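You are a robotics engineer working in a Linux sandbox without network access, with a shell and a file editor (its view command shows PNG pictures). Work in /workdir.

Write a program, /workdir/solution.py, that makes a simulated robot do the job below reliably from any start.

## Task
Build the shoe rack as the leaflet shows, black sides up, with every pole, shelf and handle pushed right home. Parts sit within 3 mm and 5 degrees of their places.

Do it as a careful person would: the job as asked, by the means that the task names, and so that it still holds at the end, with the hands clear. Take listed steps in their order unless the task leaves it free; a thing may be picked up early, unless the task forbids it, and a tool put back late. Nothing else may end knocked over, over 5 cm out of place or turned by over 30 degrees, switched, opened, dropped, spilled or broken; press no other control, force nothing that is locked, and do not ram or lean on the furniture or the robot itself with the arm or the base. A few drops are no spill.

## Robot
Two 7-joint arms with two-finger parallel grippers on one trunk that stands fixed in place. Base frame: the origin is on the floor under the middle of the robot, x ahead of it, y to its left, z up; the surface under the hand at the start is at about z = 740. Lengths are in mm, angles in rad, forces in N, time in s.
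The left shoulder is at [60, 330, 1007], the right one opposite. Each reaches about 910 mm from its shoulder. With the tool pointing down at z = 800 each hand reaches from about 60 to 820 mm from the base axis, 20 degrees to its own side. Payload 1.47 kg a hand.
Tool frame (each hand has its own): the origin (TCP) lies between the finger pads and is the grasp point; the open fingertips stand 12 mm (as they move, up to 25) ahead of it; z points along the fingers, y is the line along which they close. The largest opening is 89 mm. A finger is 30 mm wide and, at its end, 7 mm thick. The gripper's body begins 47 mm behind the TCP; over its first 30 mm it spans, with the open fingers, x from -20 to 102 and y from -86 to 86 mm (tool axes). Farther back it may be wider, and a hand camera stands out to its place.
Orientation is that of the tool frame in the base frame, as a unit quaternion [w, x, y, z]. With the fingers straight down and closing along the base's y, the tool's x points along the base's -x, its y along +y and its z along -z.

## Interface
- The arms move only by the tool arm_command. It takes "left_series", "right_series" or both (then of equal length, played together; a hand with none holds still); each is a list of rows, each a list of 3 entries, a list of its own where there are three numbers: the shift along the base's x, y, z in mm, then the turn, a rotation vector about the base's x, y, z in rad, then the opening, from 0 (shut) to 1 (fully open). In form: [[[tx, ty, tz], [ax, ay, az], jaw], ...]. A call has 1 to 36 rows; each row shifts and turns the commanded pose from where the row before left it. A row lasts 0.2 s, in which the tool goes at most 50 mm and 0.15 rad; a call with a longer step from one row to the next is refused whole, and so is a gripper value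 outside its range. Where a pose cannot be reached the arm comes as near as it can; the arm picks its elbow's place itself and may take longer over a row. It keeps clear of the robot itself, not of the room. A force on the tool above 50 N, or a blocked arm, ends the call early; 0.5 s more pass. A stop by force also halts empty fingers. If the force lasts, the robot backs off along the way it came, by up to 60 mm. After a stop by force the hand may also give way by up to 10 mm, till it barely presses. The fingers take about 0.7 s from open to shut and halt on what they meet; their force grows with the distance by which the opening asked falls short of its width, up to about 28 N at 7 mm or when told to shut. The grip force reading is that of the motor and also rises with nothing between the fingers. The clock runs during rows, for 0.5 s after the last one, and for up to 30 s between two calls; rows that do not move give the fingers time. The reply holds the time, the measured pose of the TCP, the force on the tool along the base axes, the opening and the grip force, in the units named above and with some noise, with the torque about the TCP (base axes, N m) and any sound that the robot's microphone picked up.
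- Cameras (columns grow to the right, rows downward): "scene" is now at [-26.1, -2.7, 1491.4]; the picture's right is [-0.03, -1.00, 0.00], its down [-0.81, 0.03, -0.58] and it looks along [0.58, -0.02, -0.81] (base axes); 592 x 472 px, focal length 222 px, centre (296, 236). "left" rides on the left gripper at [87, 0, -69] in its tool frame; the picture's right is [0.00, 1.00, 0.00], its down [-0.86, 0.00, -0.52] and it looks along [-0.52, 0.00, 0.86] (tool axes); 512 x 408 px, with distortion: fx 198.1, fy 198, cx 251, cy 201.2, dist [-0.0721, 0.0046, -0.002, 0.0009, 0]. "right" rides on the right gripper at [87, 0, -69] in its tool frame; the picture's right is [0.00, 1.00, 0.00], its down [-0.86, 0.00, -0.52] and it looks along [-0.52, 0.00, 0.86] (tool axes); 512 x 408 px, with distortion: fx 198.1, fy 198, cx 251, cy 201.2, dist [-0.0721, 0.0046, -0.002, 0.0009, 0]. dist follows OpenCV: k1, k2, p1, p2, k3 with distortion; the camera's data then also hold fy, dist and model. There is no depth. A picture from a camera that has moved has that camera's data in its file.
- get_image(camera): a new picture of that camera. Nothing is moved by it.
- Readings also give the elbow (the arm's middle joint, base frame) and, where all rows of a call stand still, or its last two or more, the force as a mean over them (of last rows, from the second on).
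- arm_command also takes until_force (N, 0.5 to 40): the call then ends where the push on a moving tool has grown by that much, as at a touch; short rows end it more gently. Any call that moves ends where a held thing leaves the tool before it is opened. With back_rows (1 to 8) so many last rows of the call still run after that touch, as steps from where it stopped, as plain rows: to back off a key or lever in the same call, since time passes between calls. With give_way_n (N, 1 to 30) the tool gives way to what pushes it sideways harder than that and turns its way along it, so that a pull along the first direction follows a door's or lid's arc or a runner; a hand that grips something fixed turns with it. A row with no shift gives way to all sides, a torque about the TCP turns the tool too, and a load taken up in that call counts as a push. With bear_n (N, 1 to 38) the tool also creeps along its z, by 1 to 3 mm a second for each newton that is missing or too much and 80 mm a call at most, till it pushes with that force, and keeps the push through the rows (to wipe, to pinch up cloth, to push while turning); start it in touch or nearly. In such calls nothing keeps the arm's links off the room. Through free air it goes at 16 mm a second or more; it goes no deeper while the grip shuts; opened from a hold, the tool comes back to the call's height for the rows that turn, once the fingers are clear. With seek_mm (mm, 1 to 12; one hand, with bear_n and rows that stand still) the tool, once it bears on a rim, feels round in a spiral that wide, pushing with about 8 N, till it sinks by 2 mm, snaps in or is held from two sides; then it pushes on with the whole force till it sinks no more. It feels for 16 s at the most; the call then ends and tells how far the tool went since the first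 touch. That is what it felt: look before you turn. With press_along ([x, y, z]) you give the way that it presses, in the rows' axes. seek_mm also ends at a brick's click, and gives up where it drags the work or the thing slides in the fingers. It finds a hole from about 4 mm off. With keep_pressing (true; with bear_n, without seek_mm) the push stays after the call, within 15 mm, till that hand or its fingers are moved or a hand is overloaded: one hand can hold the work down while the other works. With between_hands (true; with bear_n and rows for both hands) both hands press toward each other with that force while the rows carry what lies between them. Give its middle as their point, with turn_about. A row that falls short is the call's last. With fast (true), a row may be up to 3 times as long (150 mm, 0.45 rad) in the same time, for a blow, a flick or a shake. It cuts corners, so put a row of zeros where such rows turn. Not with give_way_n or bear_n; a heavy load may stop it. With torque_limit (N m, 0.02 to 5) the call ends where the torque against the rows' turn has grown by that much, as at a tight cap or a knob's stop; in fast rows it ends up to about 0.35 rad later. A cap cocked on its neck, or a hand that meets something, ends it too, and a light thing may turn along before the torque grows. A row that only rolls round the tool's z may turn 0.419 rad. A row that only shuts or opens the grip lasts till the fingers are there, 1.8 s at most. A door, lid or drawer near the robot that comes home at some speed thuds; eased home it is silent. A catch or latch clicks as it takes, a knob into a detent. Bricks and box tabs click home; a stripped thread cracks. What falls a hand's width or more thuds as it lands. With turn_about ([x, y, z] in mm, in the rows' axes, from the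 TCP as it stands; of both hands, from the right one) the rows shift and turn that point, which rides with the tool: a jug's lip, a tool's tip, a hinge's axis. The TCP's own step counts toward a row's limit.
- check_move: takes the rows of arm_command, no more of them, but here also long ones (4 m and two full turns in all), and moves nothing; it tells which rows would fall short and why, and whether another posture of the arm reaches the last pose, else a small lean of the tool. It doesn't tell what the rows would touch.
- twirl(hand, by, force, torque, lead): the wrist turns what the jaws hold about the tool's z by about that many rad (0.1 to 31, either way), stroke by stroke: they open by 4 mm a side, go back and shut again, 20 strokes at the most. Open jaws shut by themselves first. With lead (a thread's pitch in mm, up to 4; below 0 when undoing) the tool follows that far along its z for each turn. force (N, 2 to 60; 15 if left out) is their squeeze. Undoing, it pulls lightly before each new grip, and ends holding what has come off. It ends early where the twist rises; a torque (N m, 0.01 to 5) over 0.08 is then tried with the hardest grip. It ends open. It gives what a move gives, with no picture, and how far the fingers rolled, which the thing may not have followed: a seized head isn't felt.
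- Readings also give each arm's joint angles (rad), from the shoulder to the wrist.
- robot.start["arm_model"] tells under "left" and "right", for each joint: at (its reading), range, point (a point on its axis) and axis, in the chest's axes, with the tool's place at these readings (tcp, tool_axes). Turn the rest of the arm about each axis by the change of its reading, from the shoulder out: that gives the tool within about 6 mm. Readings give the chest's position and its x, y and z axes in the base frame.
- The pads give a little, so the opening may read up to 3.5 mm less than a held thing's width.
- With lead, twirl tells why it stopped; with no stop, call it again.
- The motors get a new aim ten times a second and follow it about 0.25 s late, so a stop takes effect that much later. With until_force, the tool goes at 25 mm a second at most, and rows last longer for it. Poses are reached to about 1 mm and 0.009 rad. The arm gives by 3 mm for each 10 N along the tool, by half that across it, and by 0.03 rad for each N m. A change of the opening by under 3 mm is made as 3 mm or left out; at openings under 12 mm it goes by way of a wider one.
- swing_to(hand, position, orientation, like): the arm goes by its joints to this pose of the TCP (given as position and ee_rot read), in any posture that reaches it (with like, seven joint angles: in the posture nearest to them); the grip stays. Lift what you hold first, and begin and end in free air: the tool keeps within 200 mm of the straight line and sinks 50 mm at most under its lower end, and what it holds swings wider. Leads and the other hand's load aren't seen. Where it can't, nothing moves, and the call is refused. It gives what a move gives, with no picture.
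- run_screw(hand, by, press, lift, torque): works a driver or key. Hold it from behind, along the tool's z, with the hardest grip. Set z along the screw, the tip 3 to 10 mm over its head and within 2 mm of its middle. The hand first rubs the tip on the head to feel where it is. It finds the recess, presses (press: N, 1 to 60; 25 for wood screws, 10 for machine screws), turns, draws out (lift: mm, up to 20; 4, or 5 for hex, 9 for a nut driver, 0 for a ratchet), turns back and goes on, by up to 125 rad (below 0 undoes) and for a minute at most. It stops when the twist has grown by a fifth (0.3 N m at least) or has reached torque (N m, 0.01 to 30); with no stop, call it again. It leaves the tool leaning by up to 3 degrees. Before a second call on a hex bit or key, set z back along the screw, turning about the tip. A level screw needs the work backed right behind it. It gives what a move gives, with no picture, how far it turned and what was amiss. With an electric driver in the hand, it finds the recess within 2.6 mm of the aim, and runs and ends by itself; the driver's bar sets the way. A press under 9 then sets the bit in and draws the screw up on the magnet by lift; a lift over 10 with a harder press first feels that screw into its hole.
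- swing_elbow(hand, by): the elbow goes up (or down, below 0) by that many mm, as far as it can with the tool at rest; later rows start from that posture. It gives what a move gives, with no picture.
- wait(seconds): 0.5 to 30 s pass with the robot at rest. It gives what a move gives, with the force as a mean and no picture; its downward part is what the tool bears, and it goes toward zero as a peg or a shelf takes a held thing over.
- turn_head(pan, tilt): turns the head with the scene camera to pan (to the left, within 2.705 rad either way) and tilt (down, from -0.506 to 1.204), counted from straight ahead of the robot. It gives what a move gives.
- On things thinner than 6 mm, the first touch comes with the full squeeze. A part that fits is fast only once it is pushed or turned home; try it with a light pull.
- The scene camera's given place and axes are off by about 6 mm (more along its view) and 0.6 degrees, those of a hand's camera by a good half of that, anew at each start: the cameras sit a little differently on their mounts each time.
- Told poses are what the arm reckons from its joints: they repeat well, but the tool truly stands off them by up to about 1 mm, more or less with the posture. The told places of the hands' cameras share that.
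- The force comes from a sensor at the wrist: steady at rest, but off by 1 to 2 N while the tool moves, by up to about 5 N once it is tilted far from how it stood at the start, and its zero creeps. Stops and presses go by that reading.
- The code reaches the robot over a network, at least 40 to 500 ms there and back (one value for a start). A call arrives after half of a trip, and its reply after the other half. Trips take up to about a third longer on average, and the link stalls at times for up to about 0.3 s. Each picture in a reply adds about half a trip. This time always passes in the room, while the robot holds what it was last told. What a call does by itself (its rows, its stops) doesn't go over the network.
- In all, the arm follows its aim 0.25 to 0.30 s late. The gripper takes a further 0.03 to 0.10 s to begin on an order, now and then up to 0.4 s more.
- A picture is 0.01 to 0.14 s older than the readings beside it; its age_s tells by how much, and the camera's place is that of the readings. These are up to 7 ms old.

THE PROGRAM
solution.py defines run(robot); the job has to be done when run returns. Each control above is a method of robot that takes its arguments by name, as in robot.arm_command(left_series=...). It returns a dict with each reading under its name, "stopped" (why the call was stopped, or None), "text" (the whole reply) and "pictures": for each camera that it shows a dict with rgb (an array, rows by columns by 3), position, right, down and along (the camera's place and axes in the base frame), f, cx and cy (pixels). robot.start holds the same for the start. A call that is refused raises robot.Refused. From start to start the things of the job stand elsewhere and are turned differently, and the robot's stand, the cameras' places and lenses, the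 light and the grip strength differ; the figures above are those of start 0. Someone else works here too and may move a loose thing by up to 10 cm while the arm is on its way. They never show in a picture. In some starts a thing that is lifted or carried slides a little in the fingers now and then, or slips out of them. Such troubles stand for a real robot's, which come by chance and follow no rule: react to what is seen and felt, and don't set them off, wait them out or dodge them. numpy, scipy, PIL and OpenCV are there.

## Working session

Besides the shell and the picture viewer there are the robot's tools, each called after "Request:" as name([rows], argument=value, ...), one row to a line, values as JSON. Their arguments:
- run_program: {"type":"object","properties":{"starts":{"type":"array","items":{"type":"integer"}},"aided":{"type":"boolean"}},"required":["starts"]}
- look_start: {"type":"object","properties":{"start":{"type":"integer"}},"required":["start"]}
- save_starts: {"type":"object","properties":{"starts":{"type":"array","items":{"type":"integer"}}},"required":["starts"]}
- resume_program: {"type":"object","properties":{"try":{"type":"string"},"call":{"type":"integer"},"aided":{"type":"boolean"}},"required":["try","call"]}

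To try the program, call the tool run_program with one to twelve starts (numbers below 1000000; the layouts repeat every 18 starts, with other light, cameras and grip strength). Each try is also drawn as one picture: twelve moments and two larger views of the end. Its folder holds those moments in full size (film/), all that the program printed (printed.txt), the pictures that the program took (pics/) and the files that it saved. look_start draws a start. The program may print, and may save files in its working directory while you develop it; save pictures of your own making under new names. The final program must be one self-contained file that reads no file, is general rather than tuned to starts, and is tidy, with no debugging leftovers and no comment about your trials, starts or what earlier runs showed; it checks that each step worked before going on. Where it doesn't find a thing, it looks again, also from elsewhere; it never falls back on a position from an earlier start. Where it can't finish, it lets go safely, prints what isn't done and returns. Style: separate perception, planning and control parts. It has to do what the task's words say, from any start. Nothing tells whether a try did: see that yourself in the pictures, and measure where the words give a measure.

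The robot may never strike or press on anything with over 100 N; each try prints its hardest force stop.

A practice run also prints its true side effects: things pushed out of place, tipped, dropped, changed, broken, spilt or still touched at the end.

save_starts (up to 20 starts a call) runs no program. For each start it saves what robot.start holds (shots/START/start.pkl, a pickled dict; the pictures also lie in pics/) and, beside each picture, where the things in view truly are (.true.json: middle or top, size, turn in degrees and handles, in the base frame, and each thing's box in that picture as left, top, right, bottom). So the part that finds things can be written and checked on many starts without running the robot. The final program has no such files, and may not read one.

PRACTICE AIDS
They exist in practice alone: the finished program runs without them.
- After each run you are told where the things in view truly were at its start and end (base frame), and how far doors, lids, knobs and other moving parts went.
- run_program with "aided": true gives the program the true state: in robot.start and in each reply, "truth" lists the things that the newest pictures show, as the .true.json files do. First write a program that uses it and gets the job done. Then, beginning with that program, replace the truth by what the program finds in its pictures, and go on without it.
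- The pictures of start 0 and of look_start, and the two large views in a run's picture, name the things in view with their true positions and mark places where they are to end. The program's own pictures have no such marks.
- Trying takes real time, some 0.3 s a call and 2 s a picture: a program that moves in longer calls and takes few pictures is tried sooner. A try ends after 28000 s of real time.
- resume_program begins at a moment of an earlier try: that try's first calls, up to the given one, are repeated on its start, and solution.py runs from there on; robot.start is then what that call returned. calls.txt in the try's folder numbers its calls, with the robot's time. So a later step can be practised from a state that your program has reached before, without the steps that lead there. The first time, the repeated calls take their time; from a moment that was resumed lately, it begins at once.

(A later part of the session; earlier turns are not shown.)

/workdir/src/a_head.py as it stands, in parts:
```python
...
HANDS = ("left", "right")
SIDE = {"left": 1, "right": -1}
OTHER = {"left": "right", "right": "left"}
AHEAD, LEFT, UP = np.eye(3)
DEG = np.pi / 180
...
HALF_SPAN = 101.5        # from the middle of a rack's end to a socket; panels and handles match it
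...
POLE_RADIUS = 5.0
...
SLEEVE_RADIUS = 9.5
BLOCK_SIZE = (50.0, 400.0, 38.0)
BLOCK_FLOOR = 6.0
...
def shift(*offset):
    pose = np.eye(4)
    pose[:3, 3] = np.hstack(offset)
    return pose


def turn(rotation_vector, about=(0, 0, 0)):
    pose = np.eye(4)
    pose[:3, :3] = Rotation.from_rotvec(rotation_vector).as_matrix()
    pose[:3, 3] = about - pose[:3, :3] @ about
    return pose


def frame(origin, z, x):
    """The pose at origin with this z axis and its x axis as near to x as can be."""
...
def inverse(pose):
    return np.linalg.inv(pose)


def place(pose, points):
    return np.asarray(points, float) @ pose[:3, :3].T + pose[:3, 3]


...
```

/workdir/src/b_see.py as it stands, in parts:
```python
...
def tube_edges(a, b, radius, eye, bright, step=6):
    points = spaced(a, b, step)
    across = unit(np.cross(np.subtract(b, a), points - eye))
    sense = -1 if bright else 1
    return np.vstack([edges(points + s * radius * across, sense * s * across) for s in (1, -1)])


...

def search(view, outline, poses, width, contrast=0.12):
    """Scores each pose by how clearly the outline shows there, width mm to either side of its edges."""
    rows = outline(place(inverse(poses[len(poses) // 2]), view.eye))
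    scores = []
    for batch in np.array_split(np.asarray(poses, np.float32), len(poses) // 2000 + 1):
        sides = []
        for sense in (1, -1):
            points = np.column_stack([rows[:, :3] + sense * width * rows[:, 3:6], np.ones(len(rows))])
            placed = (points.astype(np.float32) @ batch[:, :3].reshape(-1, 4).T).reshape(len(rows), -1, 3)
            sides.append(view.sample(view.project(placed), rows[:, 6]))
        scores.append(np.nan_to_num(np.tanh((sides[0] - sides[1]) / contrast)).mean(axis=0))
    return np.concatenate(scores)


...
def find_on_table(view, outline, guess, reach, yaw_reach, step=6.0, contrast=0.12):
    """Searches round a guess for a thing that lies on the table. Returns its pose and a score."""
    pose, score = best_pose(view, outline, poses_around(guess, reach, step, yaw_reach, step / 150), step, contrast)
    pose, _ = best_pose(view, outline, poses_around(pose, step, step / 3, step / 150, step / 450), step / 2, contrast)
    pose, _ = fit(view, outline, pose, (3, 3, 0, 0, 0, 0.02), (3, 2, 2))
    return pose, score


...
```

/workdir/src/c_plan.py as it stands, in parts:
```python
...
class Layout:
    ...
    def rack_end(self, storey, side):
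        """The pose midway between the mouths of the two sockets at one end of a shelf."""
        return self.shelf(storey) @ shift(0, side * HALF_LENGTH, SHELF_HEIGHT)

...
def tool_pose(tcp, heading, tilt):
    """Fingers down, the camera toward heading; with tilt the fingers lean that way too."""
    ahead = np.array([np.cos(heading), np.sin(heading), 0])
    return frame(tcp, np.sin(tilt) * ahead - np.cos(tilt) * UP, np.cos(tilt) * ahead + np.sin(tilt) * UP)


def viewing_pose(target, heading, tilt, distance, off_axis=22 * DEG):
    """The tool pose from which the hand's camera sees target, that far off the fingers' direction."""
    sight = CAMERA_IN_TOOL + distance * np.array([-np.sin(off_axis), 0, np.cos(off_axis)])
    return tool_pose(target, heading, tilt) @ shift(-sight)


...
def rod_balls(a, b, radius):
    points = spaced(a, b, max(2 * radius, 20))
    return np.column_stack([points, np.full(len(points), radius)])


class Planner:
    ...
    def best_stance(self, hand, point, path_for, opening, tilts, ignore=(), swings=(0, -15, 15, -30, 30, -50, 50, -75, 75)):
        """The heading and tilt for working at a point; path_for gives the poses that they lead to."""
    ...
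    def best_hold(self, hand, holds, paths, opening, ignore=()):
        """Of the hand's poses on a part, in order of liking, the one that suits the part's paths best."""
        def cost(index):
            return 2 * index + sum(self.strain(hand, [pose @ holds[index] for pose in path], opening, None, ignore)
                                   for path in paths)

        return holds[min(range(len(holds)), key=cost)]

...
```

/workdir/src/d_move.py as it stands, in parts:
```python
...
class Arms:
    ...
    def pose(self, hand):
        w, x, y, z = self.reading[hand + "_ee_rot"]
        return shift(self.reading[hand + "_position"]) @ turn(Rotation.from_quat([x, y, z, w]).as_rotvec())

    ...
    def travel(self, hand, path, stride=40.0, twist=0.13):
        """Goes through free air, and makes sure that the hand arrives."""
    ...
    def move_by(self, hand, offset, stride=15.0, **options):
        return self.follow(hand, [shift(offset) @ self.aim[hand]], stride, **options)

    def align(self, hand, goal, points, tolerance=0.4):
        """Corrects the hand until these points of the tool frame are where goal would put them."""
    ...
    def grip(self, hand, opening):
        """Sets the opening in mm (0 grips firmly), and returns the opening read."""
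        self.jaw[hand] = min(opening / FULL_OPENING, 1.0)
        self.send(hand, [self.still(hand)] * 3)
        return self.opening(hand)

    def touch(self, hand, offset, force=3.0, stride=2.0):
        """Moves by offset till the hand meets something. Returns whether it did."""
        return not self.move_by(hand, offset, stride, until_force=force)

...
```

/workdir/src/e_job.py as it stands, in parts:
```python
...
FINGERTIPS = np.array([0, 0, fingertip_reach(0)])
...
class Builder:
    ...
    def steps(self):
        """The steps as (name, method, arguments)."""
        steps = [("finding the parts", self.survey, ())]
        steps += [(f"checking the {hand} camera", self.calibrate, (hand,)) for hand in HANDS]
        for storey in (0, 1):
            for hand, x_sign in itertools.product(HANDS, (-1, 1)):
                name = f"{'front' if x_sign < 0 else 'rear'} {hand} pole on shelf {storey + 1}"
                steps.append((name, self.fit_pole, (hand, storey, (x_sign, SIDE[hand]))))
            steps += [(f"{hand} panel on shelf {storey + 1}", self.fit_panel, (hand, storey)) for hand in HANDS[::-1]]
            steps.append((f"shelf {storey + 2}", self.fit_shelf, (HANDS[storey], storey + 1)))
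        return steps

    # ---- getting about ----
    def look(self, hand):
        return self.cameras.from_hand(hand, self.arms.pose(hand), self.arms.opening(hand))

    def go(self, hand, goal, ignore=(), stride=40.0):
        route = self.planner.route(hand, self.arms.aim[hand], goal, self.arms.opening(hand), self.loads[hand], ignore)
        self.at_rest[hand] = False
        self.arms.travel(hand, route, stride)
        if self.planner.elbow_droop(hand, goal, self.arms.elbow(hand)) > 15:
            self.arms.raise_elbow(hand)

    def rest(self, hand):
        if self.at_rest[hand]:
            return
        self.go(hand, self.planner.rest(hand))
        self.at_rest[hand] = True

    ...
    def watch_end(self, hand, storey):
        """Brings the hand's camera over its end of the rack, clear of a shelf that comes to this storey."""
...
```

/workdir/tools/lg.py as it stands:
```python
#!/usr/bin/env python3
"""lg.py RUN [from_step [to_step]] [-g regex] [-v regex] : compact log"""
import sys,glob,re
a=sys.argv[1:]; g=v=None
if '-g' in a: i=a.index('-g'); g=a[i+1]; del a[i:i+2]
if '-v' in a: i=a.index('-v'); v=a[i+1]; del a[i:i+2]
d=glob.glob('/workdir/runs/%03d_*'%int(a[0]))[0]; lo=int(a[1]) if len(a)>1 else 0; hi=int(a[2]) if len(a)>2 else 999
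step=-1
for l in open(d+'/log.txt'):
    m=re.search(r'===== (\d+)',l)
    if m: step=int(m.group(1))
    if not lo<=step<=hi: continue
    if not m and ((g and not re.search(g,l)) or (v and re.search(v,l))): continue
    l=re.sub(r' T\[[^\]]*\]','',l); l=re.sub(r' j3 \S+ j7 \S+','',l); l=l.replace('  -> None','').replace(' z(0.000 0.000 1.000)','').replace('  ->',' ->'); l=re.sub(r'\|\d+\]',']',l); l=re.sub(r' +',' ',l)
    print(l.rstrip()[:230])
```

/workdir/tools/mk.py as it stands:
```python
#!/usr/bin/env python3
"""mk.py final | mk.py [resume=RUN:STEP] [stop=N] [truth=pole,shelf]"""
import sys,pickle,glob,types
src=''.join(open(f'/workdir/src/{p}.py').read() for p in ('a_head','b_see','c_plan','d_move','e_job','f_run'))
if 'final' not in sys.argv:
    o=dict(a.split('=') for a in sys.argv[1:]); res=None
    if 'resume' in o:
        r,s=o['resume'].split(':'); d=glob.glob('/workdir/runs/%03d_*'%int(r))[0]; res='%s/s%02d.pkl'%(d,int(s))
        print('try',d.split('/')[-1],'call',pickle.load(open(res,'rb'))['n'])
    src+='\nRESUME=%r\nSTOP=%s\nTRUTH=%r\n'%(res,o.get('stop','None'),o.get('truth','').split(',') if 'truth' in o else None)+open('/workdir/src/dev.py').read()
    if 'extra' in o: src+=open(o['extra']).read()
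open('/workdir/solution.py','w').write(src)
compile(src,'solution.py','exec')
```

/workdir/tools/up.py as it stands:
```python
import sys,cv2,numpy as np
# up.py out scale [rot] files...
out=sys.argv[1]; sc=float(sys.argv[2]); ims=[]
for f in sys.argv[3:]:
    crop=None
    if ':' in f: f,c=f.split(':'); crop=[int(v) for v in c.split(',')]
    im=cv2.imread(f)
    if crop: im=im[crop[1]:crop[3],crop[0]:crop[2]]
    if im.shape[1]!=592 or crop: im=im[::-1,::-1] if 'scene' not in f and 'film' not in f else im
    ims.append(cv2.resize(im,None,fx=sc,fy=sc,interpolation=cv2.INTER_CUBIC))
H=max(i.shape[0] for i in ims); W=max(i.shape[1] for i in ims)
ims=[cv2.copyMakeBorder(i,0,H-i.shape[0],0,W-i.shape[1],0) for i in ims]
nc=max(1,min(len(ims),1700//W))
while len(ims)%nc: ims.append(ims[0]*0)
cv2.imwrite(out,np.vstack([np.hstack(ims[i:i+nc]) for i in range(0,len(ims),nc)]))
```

```bash
cd /workdir; paste <(cat runs/028_start0/calls.txt) <(cat runs/029_start0/calls.txt) | awk '{d=$2-$6; if (d-p>0.15||p-d>0.15) print; p=d}' | head -20; python3 tools/lg.py 28 15 15 | cut -c1-150; python3 tools/lg.py 29 16 | cut -c1-200
```

```text
618 790.8 s arm_command	618 789.8 s arm_command
628 805.7 s arm_command	628 804.6 s arm_command
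630 807.2 s arm_command	630 806.4 s arm_command
634 812.3 s arm_command	634 811.6 s arm_command
635 813.9 s arm_command	635 812.6 s arm_command
636 816.1 s arm_command	636 814.2 s arm_command
637 816.2 s get_image	637 816.7 s arm_command
638 817.9 s arm_command	638 816.7 s get_image
639 822.4 s arm_command	639 818.5 s arm_command
640 823.4 s arm_command	640 822.1 s arm_command
641 823.4 s get_image	641 822.9 s arm_command
642 826.0 s arm_command	642 823.0 s get_image
643 827.3 s arm_command	643 824.9 s arm_command
644 828.2 s arm_command	644 826.1 s arm_command
648 833.4 s arm_command	648 829.4 s arm_command
649 834.8 s arm_command	649 832.1 s arm_command
650 836.0 s arm_command	650 833.5 s arm_command
651 837.4 s arm_command	651 834.5 s arm_command
652 837.4 s get_image	652 835.9 s arm_command
653 839.3 s arm_command	653 836.0 s get_image
[608] ===== 15 left panel on shelf 2
[608] route [(300, -475, 1180)] gap 50 stretch 495
[609] travel right at <298.7 -474.8 1179.6 y-31.10 z(-0.004 0.001 -1.000)> F[ 0. -0.6 0. ] o24.2 sw15
[610] grip -> 40.200 left at <299.8 405.4 1179.4 y17.49 z(0.002 -0.002 -1.000)> F[-0.5 0.7 1.4] o40.2 sw7
[610] route [(503, 308, 962)] gap 68 stretch 455
[611] travel left at <502.8 308.6 962.5 y1.72 z(0.258 0.010 -0.966)> F[-0.3 0.5 1.6] o40.2 sw-1
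[612] view 612 left
[612] truth po[562, 165, 1023]|-83.0,0 po[359, 166, 1023]|-40.0,0 po[357, -239, 1020]|-155.0,0 po[560, -240, 1020]|-83.0,0 pa[457, -239, 1017]|-90.0,0
[612] find_panel -> <523.6 309.3 872.0 y1.96>
[613] grip -> 24.200 left at <502.7 308.5 962.2 y1.73 z(0.260 0.008 -0.966)> F[-0.4 0.6 1.3] o24.2 sw-1
[613] route [(524, 309, 907)] gap 67 stretch 392
[614] travel left at <523.5 309.5 907.1 y1.94 z(0.090 0.006 -0.996)> F[-0.3 0.8 1.8] o24.2 sw-0
[615] align left at <523.4 309.5 874.7 y1.94 z(0.090 0.006 -0.996)> F[-0.2 0.5 1.4] o24.2 sw0
[616] grip -> 1.600 left at <523.4 309.6 874.7 y1.83 z(0.090 0.005 -0.996)> F[-0.1 0.5 1.4] o1.6 sw0
[617] view 617 left
[617] truth po[562, 165, 1023]|-83.0,0 po[359, 166, 1023]|-40.0,0 po[357, -239, 1020]|-155.0,0 po[560, -240, 1020]|-83.0,0 pa[457, -239, 1017]|-90.0,0
[619] view 619 left
[619] truth po[562, 165, 1023]|-83.0,0 po[359, 166, 1023]|-40.0,0 po[357, -239, 1020]|-155.0,0 po[560, -240, 1020]|-83.0,0 pa[524, 309, 942]|-88.0,0 p
[619] route [(459, 213, 1231)] gap 33 stretch 563
[620] travel left at <458.2 213.8 1230.3 y-0.23 z(0.090 -0.000 -0.996)> F[-0.1 0.6 0.8] o1.6 sw-3
[621] view 621 left
[621] truth po[562, 165, 1023]|-83.0,0 po[359, 166, 1023]|-40.0,0 po[357, -239, 1020]|-155.0,0 po[560, -240, 1020]|-83.0,0 pa[459, 213, 1168]|-90.0,0 
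[622] travel left at <457.9 168.7 1230.2 y-0.34 z(0.092 -0.000 -0.996)> F[-0.1 0.6 1.2] o1.6 sw-3
[626] align left at <458.2 167.8 1231.3 y-0.23 z(0.092 -0.000 -0.996)> F[-0.4 0.4 1.1] o1.6 sw-3
[627] view 627 left
[627] truth po[562, 165, 1023]|-83.0,0 po[359, 166, 1023]|-40.0,0 po[357, -239, 1020]|-155.0,0 po[560, -240, 1020]|-83.0,0 pa[459, 167, 1169]|-90.0,0 
[628] touch -> True left at <458.6 167.9 1082.0 y-0.23 z(0.092 -0.000 -0.996)> F[-0.3 0.6 2. ] o1.6 sw-5
[629] view 629 left
[629] truth po[562, 166, 1023]|-83.0,0 po[359, 167, 1023]|-40.0,0 po[357, -238, 1020]|-155.0,0 po[560, -240, 1020]|-83.0,0 pa[459, 168, 1019]|-90.0,0 
[630] grip -> 24.200 left at <458.6 168.0 1082.0 y-0.23 z(0.092 -0.000 -0.996)> F[-0.5 0.7 1.8] o24.2 sw-5
[632] view 632 left
[632] truth po[562, 166, 1023]|-83.0,0 po[359, 167, 1023]|-40.0,0 po[357, -239, 1020]|-155.0,0 po[560, -240, 1020]|-83.0,0 pa[459, 167, 1019]|-90.0,0 
[632] ===== 16 shelf 3
[633] grip -> 60.100 left at <458.2 167.4 1084.9 y-0.47 z(0.096 0.002 -0.995)> F[-0.5 0.7 1.7] o60.1 sw-5
[633] best_stance -> (-0.449, 0.349)
[633] route [(383, 174, 1307)] gap 60 stretch 545
[635] travel left at <383.1 174.4 1307.7 y-25.83 z(0.308 -0.147 -0.940)> F[-0.4 0.7 1.5] o60.1 sw-9
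[636] grip -> 60.100 right at <298.9 -474.7 1180.2 y-31.10 z(-0.004 0.001 -1.000)> F[ 0.1 -0.2 -0.1] o60.1 sw15
[636] best_stance -> (0.298, 0.349)
[636] route [(376, -233, 1307)] gap 147 stretch 536
[637] travel right at <375.7 -232.1 1307.8 y17.16 z(0.327 0.101 -0.940)> F[ 0.7 -0.1 -0.3] o60.1 sw-8
[638] view 638 right
[638] truth
[638] find_on_table -> (<460.0 -42.6 911.0 y-0.28>, 0.805)
[638] find_shelf_outline -> (<460.1 -33.3 911.0 y-0.34>, 0.714)
[639] grip -> 40.200 right at <375.4 -231.9 1307.7 y17.19 z(0.328 0.099 -0.940)> F[ 0.2 -0.3 -0.2] o40.2 sw-9
[639] route [(264, -473, 890)] gap 63 stretch 536
[641] travel right at <264.6 -473.3 889.9 y-91.22 z(-0.007 -0.265 -0.964)> F[0.2 0. 0. ] o40.2 sw-15
[642] view 642 right
[642] truth
[642] find_on_table -> (<460.2 -502.2 740.0 y-91.05>, 0.631)
[642] find_shelf_outline -> (<473.2 -502.5 740.0 y-91.00>, 0.444)
[642] find_sockets -> {(-1, -1):[ 272.5 -397.2 786. ], (1, -1):[ 268.4 -600.5 786. ]}
[642] find_shelf -> (<473.4 -503.0 740.0 y-91.16>, {(-1, -1):[ 272.5 -397.2 786. ], (1, -1):[ 268.4 -600.5 786. ]})
[643] grip -> 20.700 right at <264.7 -473.2 890.0 y-91.22 z(-0.007 -0.265 -0.964)> F[0.1 0. 0. ] o20.7 sw-15
[643] route [(266, -499, 806)] gap 41 stretch 184
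[644] travel right at <266.3 -499.0 806.2 y-91.00 z(0.116 -0.009 -0.993)> F[ 0.3 -0.2 -0.3] o20.7 sw2
[648] align right at <266.1 -499.3 805.1 y-91.00 z(0.117 -0.011 -0.993)> F[ 0.4 -0.2 -0.3] o20.7 sw2
[649] touch -> True right at <267.3 -498.6 787.6 y-91.00 z(0.117 -0.011 -0.993)> F[ 0. -0.1 -0.1] o20.7 sw2
[650] grip -> 16.800 right at <267.4 -498.7 787.6 y-91.00 z(0.117 -0.011 -0.993)> F[ 0. -0.2 0. ] o16.8 sw2
[651] touch -> True right at <267.8 -498.8 787.5 y-91.00 z(0.117 -0.011 -0.993)> F[ 0.5 0. -0.2] o16.8 sw2
[652] grip -> 12.900 right at <267.7 -498.8 787.7 y-91.00 z(0.114 -0.011 -0.993)> F[ 0. -0.2 1.6] o12.9 sw2
[653] view 653 right
[653] truth
[655] view 655 right
[655] truth sh[472, -504, 804]|-1.0,0
[656] travel right at <267.8 -498.5 1171.6 y-91.27 z(0.221 -0.012 -0.975)> F[ 0.3 -0.2 -1.5] o12.9 sw9
[657] view 657 right
[657] truth sh[474, -504, 1169]|-1.0,6
[658] view 658 left
[658] truth sh[474, -504, 1170]|-1.0,6
[658] find_on_table -> (<461.8 -23.0 911.0 y0.16>, 0.895)
[658] find_shelf_outline -> (<461.9 -36.4 911.0 y0.16>, 0.739)
[659] travel right at <459.4 -239.1 1171.5 y-0.52 z(0.011 0.219 -0.976)> F[ 0.6 -0.2 -1.2] o12.9 sw-3
[660] view 660 left
[660] truth sh[462, -33, 1169]|90.0,6
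[660] find_sockets -> {(-1, 1):[ 361.6 168. 1212. ], (1, 1):[ 564.5 167.3 1214.9]}
[660] find_held_shelf -> <463.3 -29.3 1146.1 y-0.18 z(-0.014 -0.107 0.994)>
[662] view 662 left
[662] truth sh[462, -34, 1134]|90.0,0
[662] find_sockets -> {(-1, 1):[ 361.9 170. 1156.7], (1, 1):[ 564.8 169.8 1158.4]}
[662] find_held_shelf -> <463.5 -33.4 1112.6 y-0.07 z(-0.008 0.005 1.000)>
[664] view 664 left
[664] truth sh[462, -34, 1127]|90.0,0
[664] find_sockets -> {(-1, 1):[ 361.9 169.9 1148.1], (1, 1):[ 564.8 169.4 1151.8]}
[664] find_held_shelf -> <463.8 -33.5 1104.7 y-0.13 z(-0.019 0.004 1.000)>
[669] align right at <458.7 -238.3 1150.6 y-0.50 z(0.014 0.110 -0.994)> F[ 0.4 -0.1 -1.3] o12.9 sw-4
[670] view 670 right
[670] truth sh[461, -34, 1126]|90.0,0
[671] touch -> True right at <458.2 -238.6 1139.5 y-0.37 z(0.010 0.110 -0.994)> F[ 0.2 -0.8 0.1] o12.9 sw-4
[672] view 672 left
[672] truth sh[461, -34, 1117]|90.0,1
[672] find_sockets -> {(-1, 1):[ 359.9 169.7 1140.3], (1, 1):[ 562.9 169.5 1143.9]}
[672] find_held_shelf -> <462.0 -33.1 1095.0 y-0.05 z(-0.018 -0.006 1.000)>
[678] press -> (1136.493, 14.900) right at <459.1 -238.9 1138.3 y-0.39 z(0.014 0.114 -0.993)> F[-0.2 -0.4 0.8] o12.9 sw-4
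[679] view 679 left
[679] truth sh[462, -34, 1118]|90.0,1
[679] find_sockets -> {(-1, 1):[ 360.9 169.4 1141.9], (1, 1):[ 563.9 169.1 1146. ]}
[679] find_held_shelf -> <463.1 -33.1 1095.3 y-0.09 z(-0.020 -0.013 1.000)>
[680] grip -> 18.700 right at <459.1 -239.1 1138.4 y-0.39 z(0.014 0.114 -0.993)> F[ 0. -0.7 -0.2] o18.7 sw-4
[682] view 682 left
[682] truth sh[460, -35, 1116]|90.0,1
[683] grip -> 0.000 left at <382.9 174.5 1307.7 y-25.83 z(0.308 -0.147 -0.940)> F[-0.8 0.6 1.3] o0.0 sw-9
[683] best_stance -> (-0.387, 0.087)
[683] route [(459, 167, 1163)] gap 61 stretch 545
[684] travel left at <459.6 167.1 1163.6 y-22.63 z(0.083 -0.031 -0.996)> F[-0.7 0.4 1.8] o0.0 sw-3
[685] align left at <459.4 166.9 1162.6 y-22.63 z(0.083 -0.031 -0.996)> F[-0.8 0.6 1.4] o0.0 sw-3
[686] touch -> True left at <459.4 167.0 1154.3 y-22.63 z(0.083 -0.031 -0.996)> F[-0.7 0.8 1.7] o0.0 sw-3
[699] press -> (1116.198, 43.200) left at <458.9 167.9 1141.3 y-22.51 z(0.080 -0.030 -0.996)> F[-0.4 1.5 4.7] o0.0 sw-3
[700] travel left at <458.9 167.4 1162.6 y-22.02 z(0.078 -0.038 -0.996)> F[-0.7 1.1 1.8] o0.0 sw-3
[700] press_home -> (-0.802, 43.200)
[701] view 701 left
[701] truth sh[459, -33, 1110]|90.0,1
[702] grip -> 0.000 right at <458.6 -238.7 1198.0 y-0.39 z(0.014 0.114 -0.993)> F[ 0.4 0.2 -0.4] o0.0 sw-3
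[702] best_stance -> (0.222, 0.087)
[702] route [(460, -240, 1163)] gap 61 stretch 541
[703] travel right at <459.6 -240.2 1163.1 y12.75 z(0.082 0.021 -0.996)> F[-0.1 -0.1 0. ] o0.0 sw-5
[704] align right at <461.1 -240.3 1163.1 y12.64 z(0.080 0.021 -0.997)> F[ 0.2 -0.2 -0.3] o0.0 sw-5
[705] touch -> True right at <461.8 -240.0 1151.2 y12.64 z(0.080 0.021 -0.997)> F[ 0.1 0.5 -0.4] o0.0 sw-5
[718] press -> (1116.586, 43.800) right at <461.4 -240.5 1141.5 y12.51 z(0.088 0.026 -0.996)> F[-0.1 -0.7 1.8] o0.0 sw-5
[719] travel right at <460.1 -239.7 1163.1 y12.65 z(0.089 0.016 -0.996)> F[ 0.3 -0.1 -0.3] o0.0 sw-5
[719] press_home -> (-0.414, 43.800)
[720] view 720 right
[720] truth sh[459, -34, 1106]|90.0,0
[721] grip -> 0.000 left at <458.9 167.5 1163.0 y-22.02 z(0.078 -0.038 -0.996)> F[-0.3 0.8 1.4] o0.0 sw-3
[721] best_stance -> (-0.387, 0.087)
[721] route [(459, 167, 1163)] gap 61 stretch 517
[722] travel left at <458.9 167.5 1163.0 y-22.02 z(0.078 -0.038 -0.996)> F[-0.5 1. 1.4] o0.0 sw-3
[722] align left at <458.9 167.5 1163.0 y-22.02 z(0.078 -0.038 -0.996)> F[-0.5 1. 1.4] o0.0 sw-3
[723] touch -> True left at <459.0 167.3 1142.5 y-22.02 z(0.078 -0.038 -0.996)> F[-0.5 0.6 1.9] o0.0 sw-3
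[732] press -> (1116.298, 42.800) left at <458.8 167.7 1141.1 y-22.01 z(0.079 -0.042 -0.996)> F[-0.3 0.5 4.3] o0.0 sw-3
[733] travel left at <459.1 167.8 1162.4 y-22.04 z(0.081 -0.032 -0.996)> F[-0.6 1. 1.3] o0.0 sw-3
[733] press_home -> (-0.702, 42.800)
[734] view 734 left
[734] truth sh[459, -34, 1105]|90.0,0
[735] grip -> 0.000 right at <460.1 -239.9 1163.3 y12.54 z(0.089 0.016 -0.996)> F[ 0.3 0.1 -0.1] o0.0 sw-5
[735] best_stance -> (0.222, 0.087)
[735] route [(460, -240, 1163)] gap 61 stretch 504
[736] travel right at <460.1 -239.9 1163.3 y12.54 z(0.089 0.016 -0.996)> F[ 0.3 0. -0.2] o0.0 sw-5
[736] align right at <460.1 -239.9 1163.3 y12.54 z(0.089 0.016 -0.996)> F[ 0.3 0. -0.2] o0.0 sw-5
[737] touch -> True right at <460.3 -239.9 1142.8 y12.65 z(0.089 0.016 -0.996)> F[ 0.3 -0.3 0.4] o0.0 sw-5
[747] press -> (1116.297, 43.700) right at <459.9 -239.9 1141.3 y12.66 z(0.087 0.014 -0.996)> F[ 0.6 -0.2 2.3] o0.0 sw-5
[748] travel right at <459.6 -240.1 1162.8 y12.66 z(0.087 0.014 -0.996)> F[ 0.2 0.1 -0.2] o0.0 sw-5
[748] press_home -> (-0.703, 43.700)
[749] view 749 right
[749] truth sh[459, -34, 1105]|90.0,0
```

```bash
cd /workdir; ls runs/009_start0 | head -30; python3 tools/up.py tmp/a.png 1.6 runs/009_start0/hand*.png
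```

```text
calls.txt
film
film.png
hand0.pkl
hand0.png
hand1.pkl
hand1.png
hand2.pkl
hand2.png
p0.pkl
p0.png
p1.pkl
p1.png
p1025.pkl
p1025.png
p2.pkl
p2.png
p3.pkl
p3.png
p4.pkl
p4.png
p895.pkl
p895.png
p925.pkl
p925.png
p975.pkl
p975.png
pics
printed.txt
solution.py
```

View /workdir/tmp/a.png

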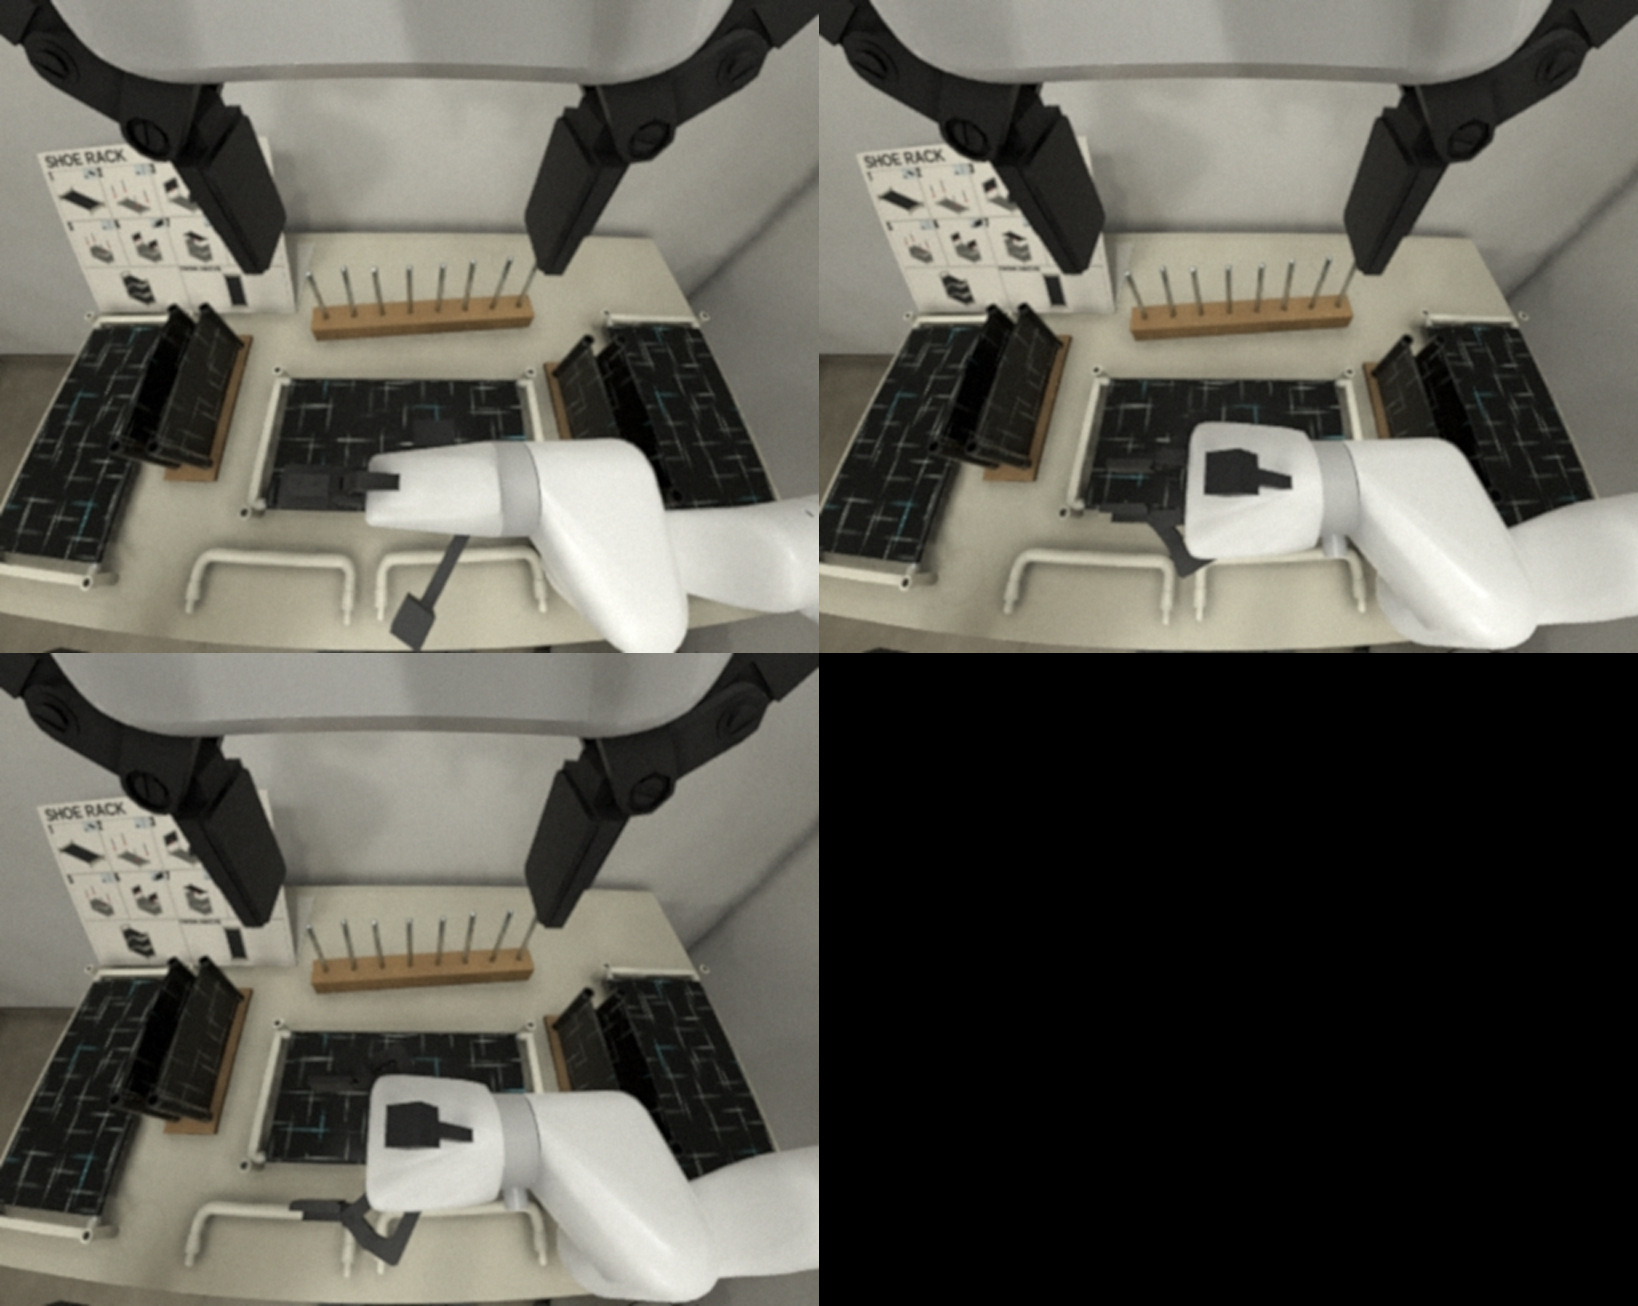

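```bash
cd /workdir; python3 - <<'E'
import cv2,numpy as np
ims=[cv2.resize(cv2.imread(f'shots/{s}/pics/000_scene.png')[130:290,150:440],None,fx=1.45,fy=1.45,interpolation=cv2.INTER_CUBIC) for s in range(16)]
cv2.imwrite('tmp/a.png',np.vstack([np.hstack(ims[i:i+4]) for i in range(0,16,4)]))
E
```

```text
(no output)
```

View /workdir/tmp/a.png

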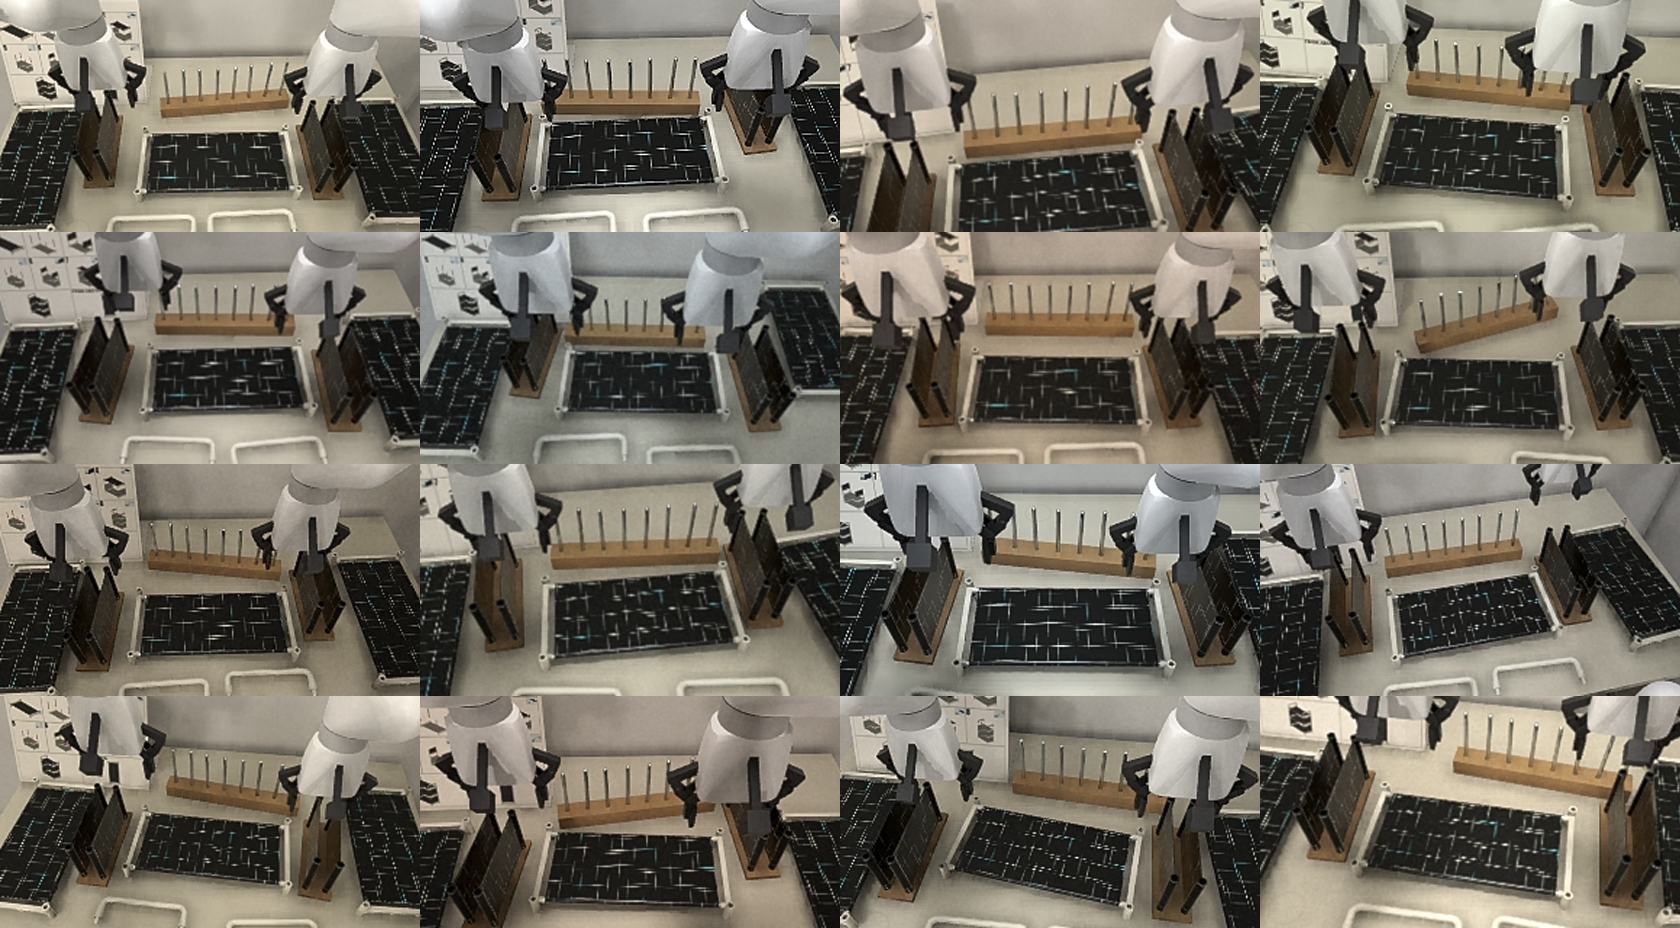

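```bash
cd /workdir; python3 - <<'E'
import re
a=open('src/a_head.py').read()
a=a.replace("BLOCK_SIZE =","HANDLE_HEIGHT = 55.0     # from the collars' seats to the middle of the bar\nHANDLE_RADIUS = 7.0\nHANDLE_BEND = 20.0\nCOLLAR_RADIUS = 8.5\nCOLLAR_LENGTH = 10.0\nPEG_LENGTH = 16.0\nBLOCK_SIZE =",1)
open('src/a_head.py','w').write(a)
b=open('src/b_see.py').read()
b=b.replace("def search(view","""def handle_outline(eye):
    \"\"\"In a handle's frame, x leads from between the collars' seats to the bar, and y along the bar.\"\"\"
    straight = HALF_SPAN - HANDLE_BEND
    rows = [tube_edges((HANDLE_HEIGHT, -straight, 0), (HANDLE_HEIGHT, straight, 0), HANDLE_RADIUS, eye, True, 8)]
    for y in (HALF_SPAN, -HALF_SPAN):
        for start, end, radius in ((4 - PEG_LENGTH, -3, POLE_RADIUS), (2, COLLAR_LENGTH - 2, COLLAR_RADIUS),
                                   (COLLAR_LENGTH + 3, HANDLE_HEIGHT - HANDLE_BEND, HANDLE_RADIUS)):
            rows.append(tube_edges((start, y, 0), (end, y, 0), radius, eye, True, 3))
    return np.vstack(rows)


def search(view""",1)
open('src/b_see.py','w').write(b)
e=open('src/e_job.py').read()
e=e.replace("        return steps\n","        return steps + [(f\"{hand} handle\", self.fit_handle, (hand,)) for hand in HANDS]\n",1)
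e+='''
    # ---- handles ----

    def fit_handle(self, hand):
        layout, arms, side = self.layout, self.arms, SIDE[hand]
        self.rest(OTHER[hand])
        guess = layout.rack @ shift(-215, side * 130, COLLAR_RADIUS)
        target = place(guess, (30, 0, 0))

        def pose_for(heading, tilt):
            return [viewing_pose(target, heading, tilt, 230)]

        arms.grip(hand, 30)
        self.go(hand, pose_for(*self.planner.best_stance(hand, target, pose_for, 30, [15 * DEG, 5 * DEG]))[0])
        handle, score = find_on_table(self.look(hand), handle_outline, guess, (80, 100), 20 * DEG, 4, 0.06)
        bar = np.array([HANDLE_HEIGHT, 0, -1.5])
        holds = [turn(-lean * DEG * LEFT, bar) @ tool_pose(bar + 19 * UP, side * 90 * DEG, 0) for lean in (3, 7, 12)]
        hold = self.planner.best_hold(hand, holds, [[shift(60 * UP) @ handle, handle]], 26, ["table"])
        arms.grip(hand, 26)
        self.go(hand, shift(22 * UP) @ handle @ hold, ["table"])
        self.look(hand)
        arms.align(hand, shift(22 * UP) @ handle @ hold, FINGERTIPS)
        arms.touch(hand, -28 * UP, 2.0)
        arms.move_by(hand, 1.0 * UP)
        arms.grip(hand, 0)
        held = inverse(arms.pose(hand)) @ handle
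        self.look(hand)
        arms.move_by(hand, 50 * UP, 10.0)
        self.look(hand)
        self.loads[hand] = np.vstack([rod_balls(*place(held, [(x, HALF_SPAN, 0), (x, -HALF_SPAN, 0)]), 9) for x in (-8, 22, 55)])
        home = layout.rack_end(2, side) @ frame(np.zeros(3), side * LEFT, UP)
        self.go(hand, shift(side * 30 * LEFT + (PEG_LENGTH + 25) * UP) @ home @ inverse(held))
        self.look(hand)
        arms.travel(hand, [shift((PEG_LENGTH + 10) * UP) @ home @ inverse(held)], 15.0)
        self.look(hand)
        self.watch_end(OTHER[hand], 2)
        self.look(OTHER[hand])
'''
open('src/e_job.py','w').write(e)
E
python3 tools/mk.py resume=29:17 stop=18 truth=handle
```

```text
try 029_start0 call 749
```

Request:
resume_program(try="029_start0", call=749, aided=true)

```text
start 0: the program ran to its end; ended at 989 s after 29 calls; force stops 0; side effects: sr handle is still touched; picture: runs/030_start0/film.png
truly, at the start (base frame, mm): cloth shelf middle [461.0, -37.0, 763.0], turned -90.0 degrees; cloth shelf middle [470.0, 460.0, 763.0], turned 1.0 degrees; cloth shelf middle [473.0, -503.0, 763.0], turned -1.0 degrees; steel pole middle [667.0, 102.0, 825.0], turned -86.0 degrees; steel pole middle [674.0, 52.0, 825.0], turned -86.0 degrees; steel pole middle [675.0, 5.0, 825.0], turned -86.0 degrees; steel pole middle [679.0, -46.0, 825.0], turned -86.0 degrees; sleeved panel middle [525.0, 258.0, 812.0], turned -88.0 degrees; sleeved panel middle [470.0, -299.0, 812.0], turned -90.0 degrees; steel pole middle [683.0, -96.0, 825.0], turned -86.0 degrees; steel pole middle [689.0, -144.0, 825.0], turned -86.0 degrees; steel pole middle [694.0, -197.0, 825.0], turned -86.0 degrees; steel pole middle [698.0, -245.0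, 825.0], turned -86.0 degrees; sleeved panel middle [524.0, 308.0, 812.0], turned -88.0 degrees; sleeved panel middle [470.0, -349.0, 812.0], turned -90.0 degrees; rack handle middle [279.0, 130.0, 748.0], turned -1.0 degrees
truly, at the end (base frame, mm): cloth shelf middle [460.0, -34.0, 763.0], turned -90.0 degrees; cloth shelf middle [460.0, -34.0, 934.0], turned 90.0 degrees; cloth shelf middle [459.0, -34.0, 1105.0], turned 90.0 degrees; steel pole middle [359.0, 169.0, 1020.0], turned -40.0 degrees; sleeved panel middle [461.0, 167.0, 846.0], turned -90.0 degrees; sleeved panel middle [459.0, -237.0, 846.0], turned -90.0 degrees; sleeved panel middle [526.0, 309.0, 812.0], turned -88.0 degrees; sleeved panel middle [459.0, -236.0, 1017.0], turned -90.0 degrees; rack handle middle [460.0, 166.0, 1181.0], turned 90.0 degrees; rack handle middle [284.0, -114.0, 748.0], turned 1.0 degrees
calls 778 clock 988.6 cpu 1
```

```bash
cd /workdir; python3 tools/lg.py 30; python3 tools/up.py tmp/a.png 1.1 runs/030_start0/v*.png
```

```text
[749] ===== 17 left handle
[749] route [(460, -240, 1220), (300, -476, 1220), (300, -476, 1180)] gap 10 stretch 550
[750] travel right at <298.9 -477.1 1180.3 y-31.21 z(0.002 -0.001 -1.000)> F[ 0. -0.1 -0.1] o0.0 sw10
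[751] grip -> 30.000 left at <458.9 167.9 1162.8 y-22.04 z(0.081 -0.032 -0.996)> F[-0.2 1. 1.7] o30.0 sw-3
[751] best_stance -> (-0.830, 0.262)
[751] route [(459, 167, 1203), (251, 121, 1203), (251, 121, 888)] gap 11 stretch 549
[752] travel left at <249.9 122.5 887.6 y-47.60 z(0.175 -0.192 -0.966)> F[0.1 0.8 1.8] o30.0 sw-20
[753] view 753 left
[753] truth
[753] find_on_table -> (<252.3 130.9 748.5 y-0.42>, 0.916)
[754] grip -> 26.100 left at <249.9 122.1 887.4 y-47.58 z(0.174 -0.194 -0.965)> F[-0.3 0.7 1.8] o26.1 sw-20
[754] route [(251, 121, 1128), (303, 131, 1128), (303, 131, 788)] gap -7 stretch 404
[756] travel left at <303.0 131.3 787.2 y89.85 z(0.207 0.001 -0.978)> F[-0.3 1.1 1.7] o26.1 sw-22
[757] >> left hand out of reach, approached as far as the arm can: row 1
[757] raise_elbow left at <303.2 131.4 787.3 y89.85 z(0.207 0.001 -0.978)> F[-0.1 1.2 1.3] o26.1 sw-12
[758] view 758 left
[758] truth
[762] align left at <303.3 130.3 787.4 y89.84 z(0.208 -0.000 -0.978)> F[-0.2 0.9 1.6] o26.1 sw-12
[763] touch -> True left at <303.8 130.2 768.1 y89.84 z(0.208 -0.000 -0.978)> F[0. 1.2 2.8] o26.1 sw-9
[765] grip -> 14.800 left at <302.9 130.0 769.2 y89.69 z(0.207 0.001 -0.978)> F[-0.2 0.7 1.7] o14.8 sw-9
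[766] view 766 left
[766] truth
[768] view 768 left
[768] truth ha[279, 129, 798]|1.0,92
[768] route [(236, 186, 1400), (461, 217, 1400), (461, 217, 1220)] gap 2 stretch 632
[771] travel left at <461.4 217.7 1219.5 y0.23 z(0.004 -0.978 0.207)> F[0.8 0.5 1.4] o14.8 sw55
[772] >> left hand out of reach, approached as far as the arm can: row 1
[772] raise_elbow left at <461.2 217.3 1220.3 y0.23 z(0.004 -0.978 0.208)> F[0.5 1. 1.3] o14.8 sw3
[773] view 773 left
[773] truth ha[461, 196, 1197]|90.0,2
[774] travel left at <460.8 187.6 1204.4 y0.23 z(0.004 -0.978 0.208)> F[0.4 0.8 1.4] o14.8 sw3
[775] view 775 left
[775] truth ha[460, 166, 1181]|90.0,2
[776] grip -> 60.500 right at <299.2 -477.4 1180.1 y-31.21 z(0.002 -0.001 -1.000)> F[ 0.1 -0.1 -0.5] o60.5 sw10
[776] best_stance -> (0.291, 0.349)
[776] route [(382, -234, 1307)] gap 119 stretch 537
[777] travel right at <380.4 -234.4 1307.3 y16.95 z(0.330 0.099 -0.939)> F[ 0.3 0. -0.4] o60.5 sw-12
[778] view 778 right
[778] truth ha[460, 166, 1181]|90.0,2
```

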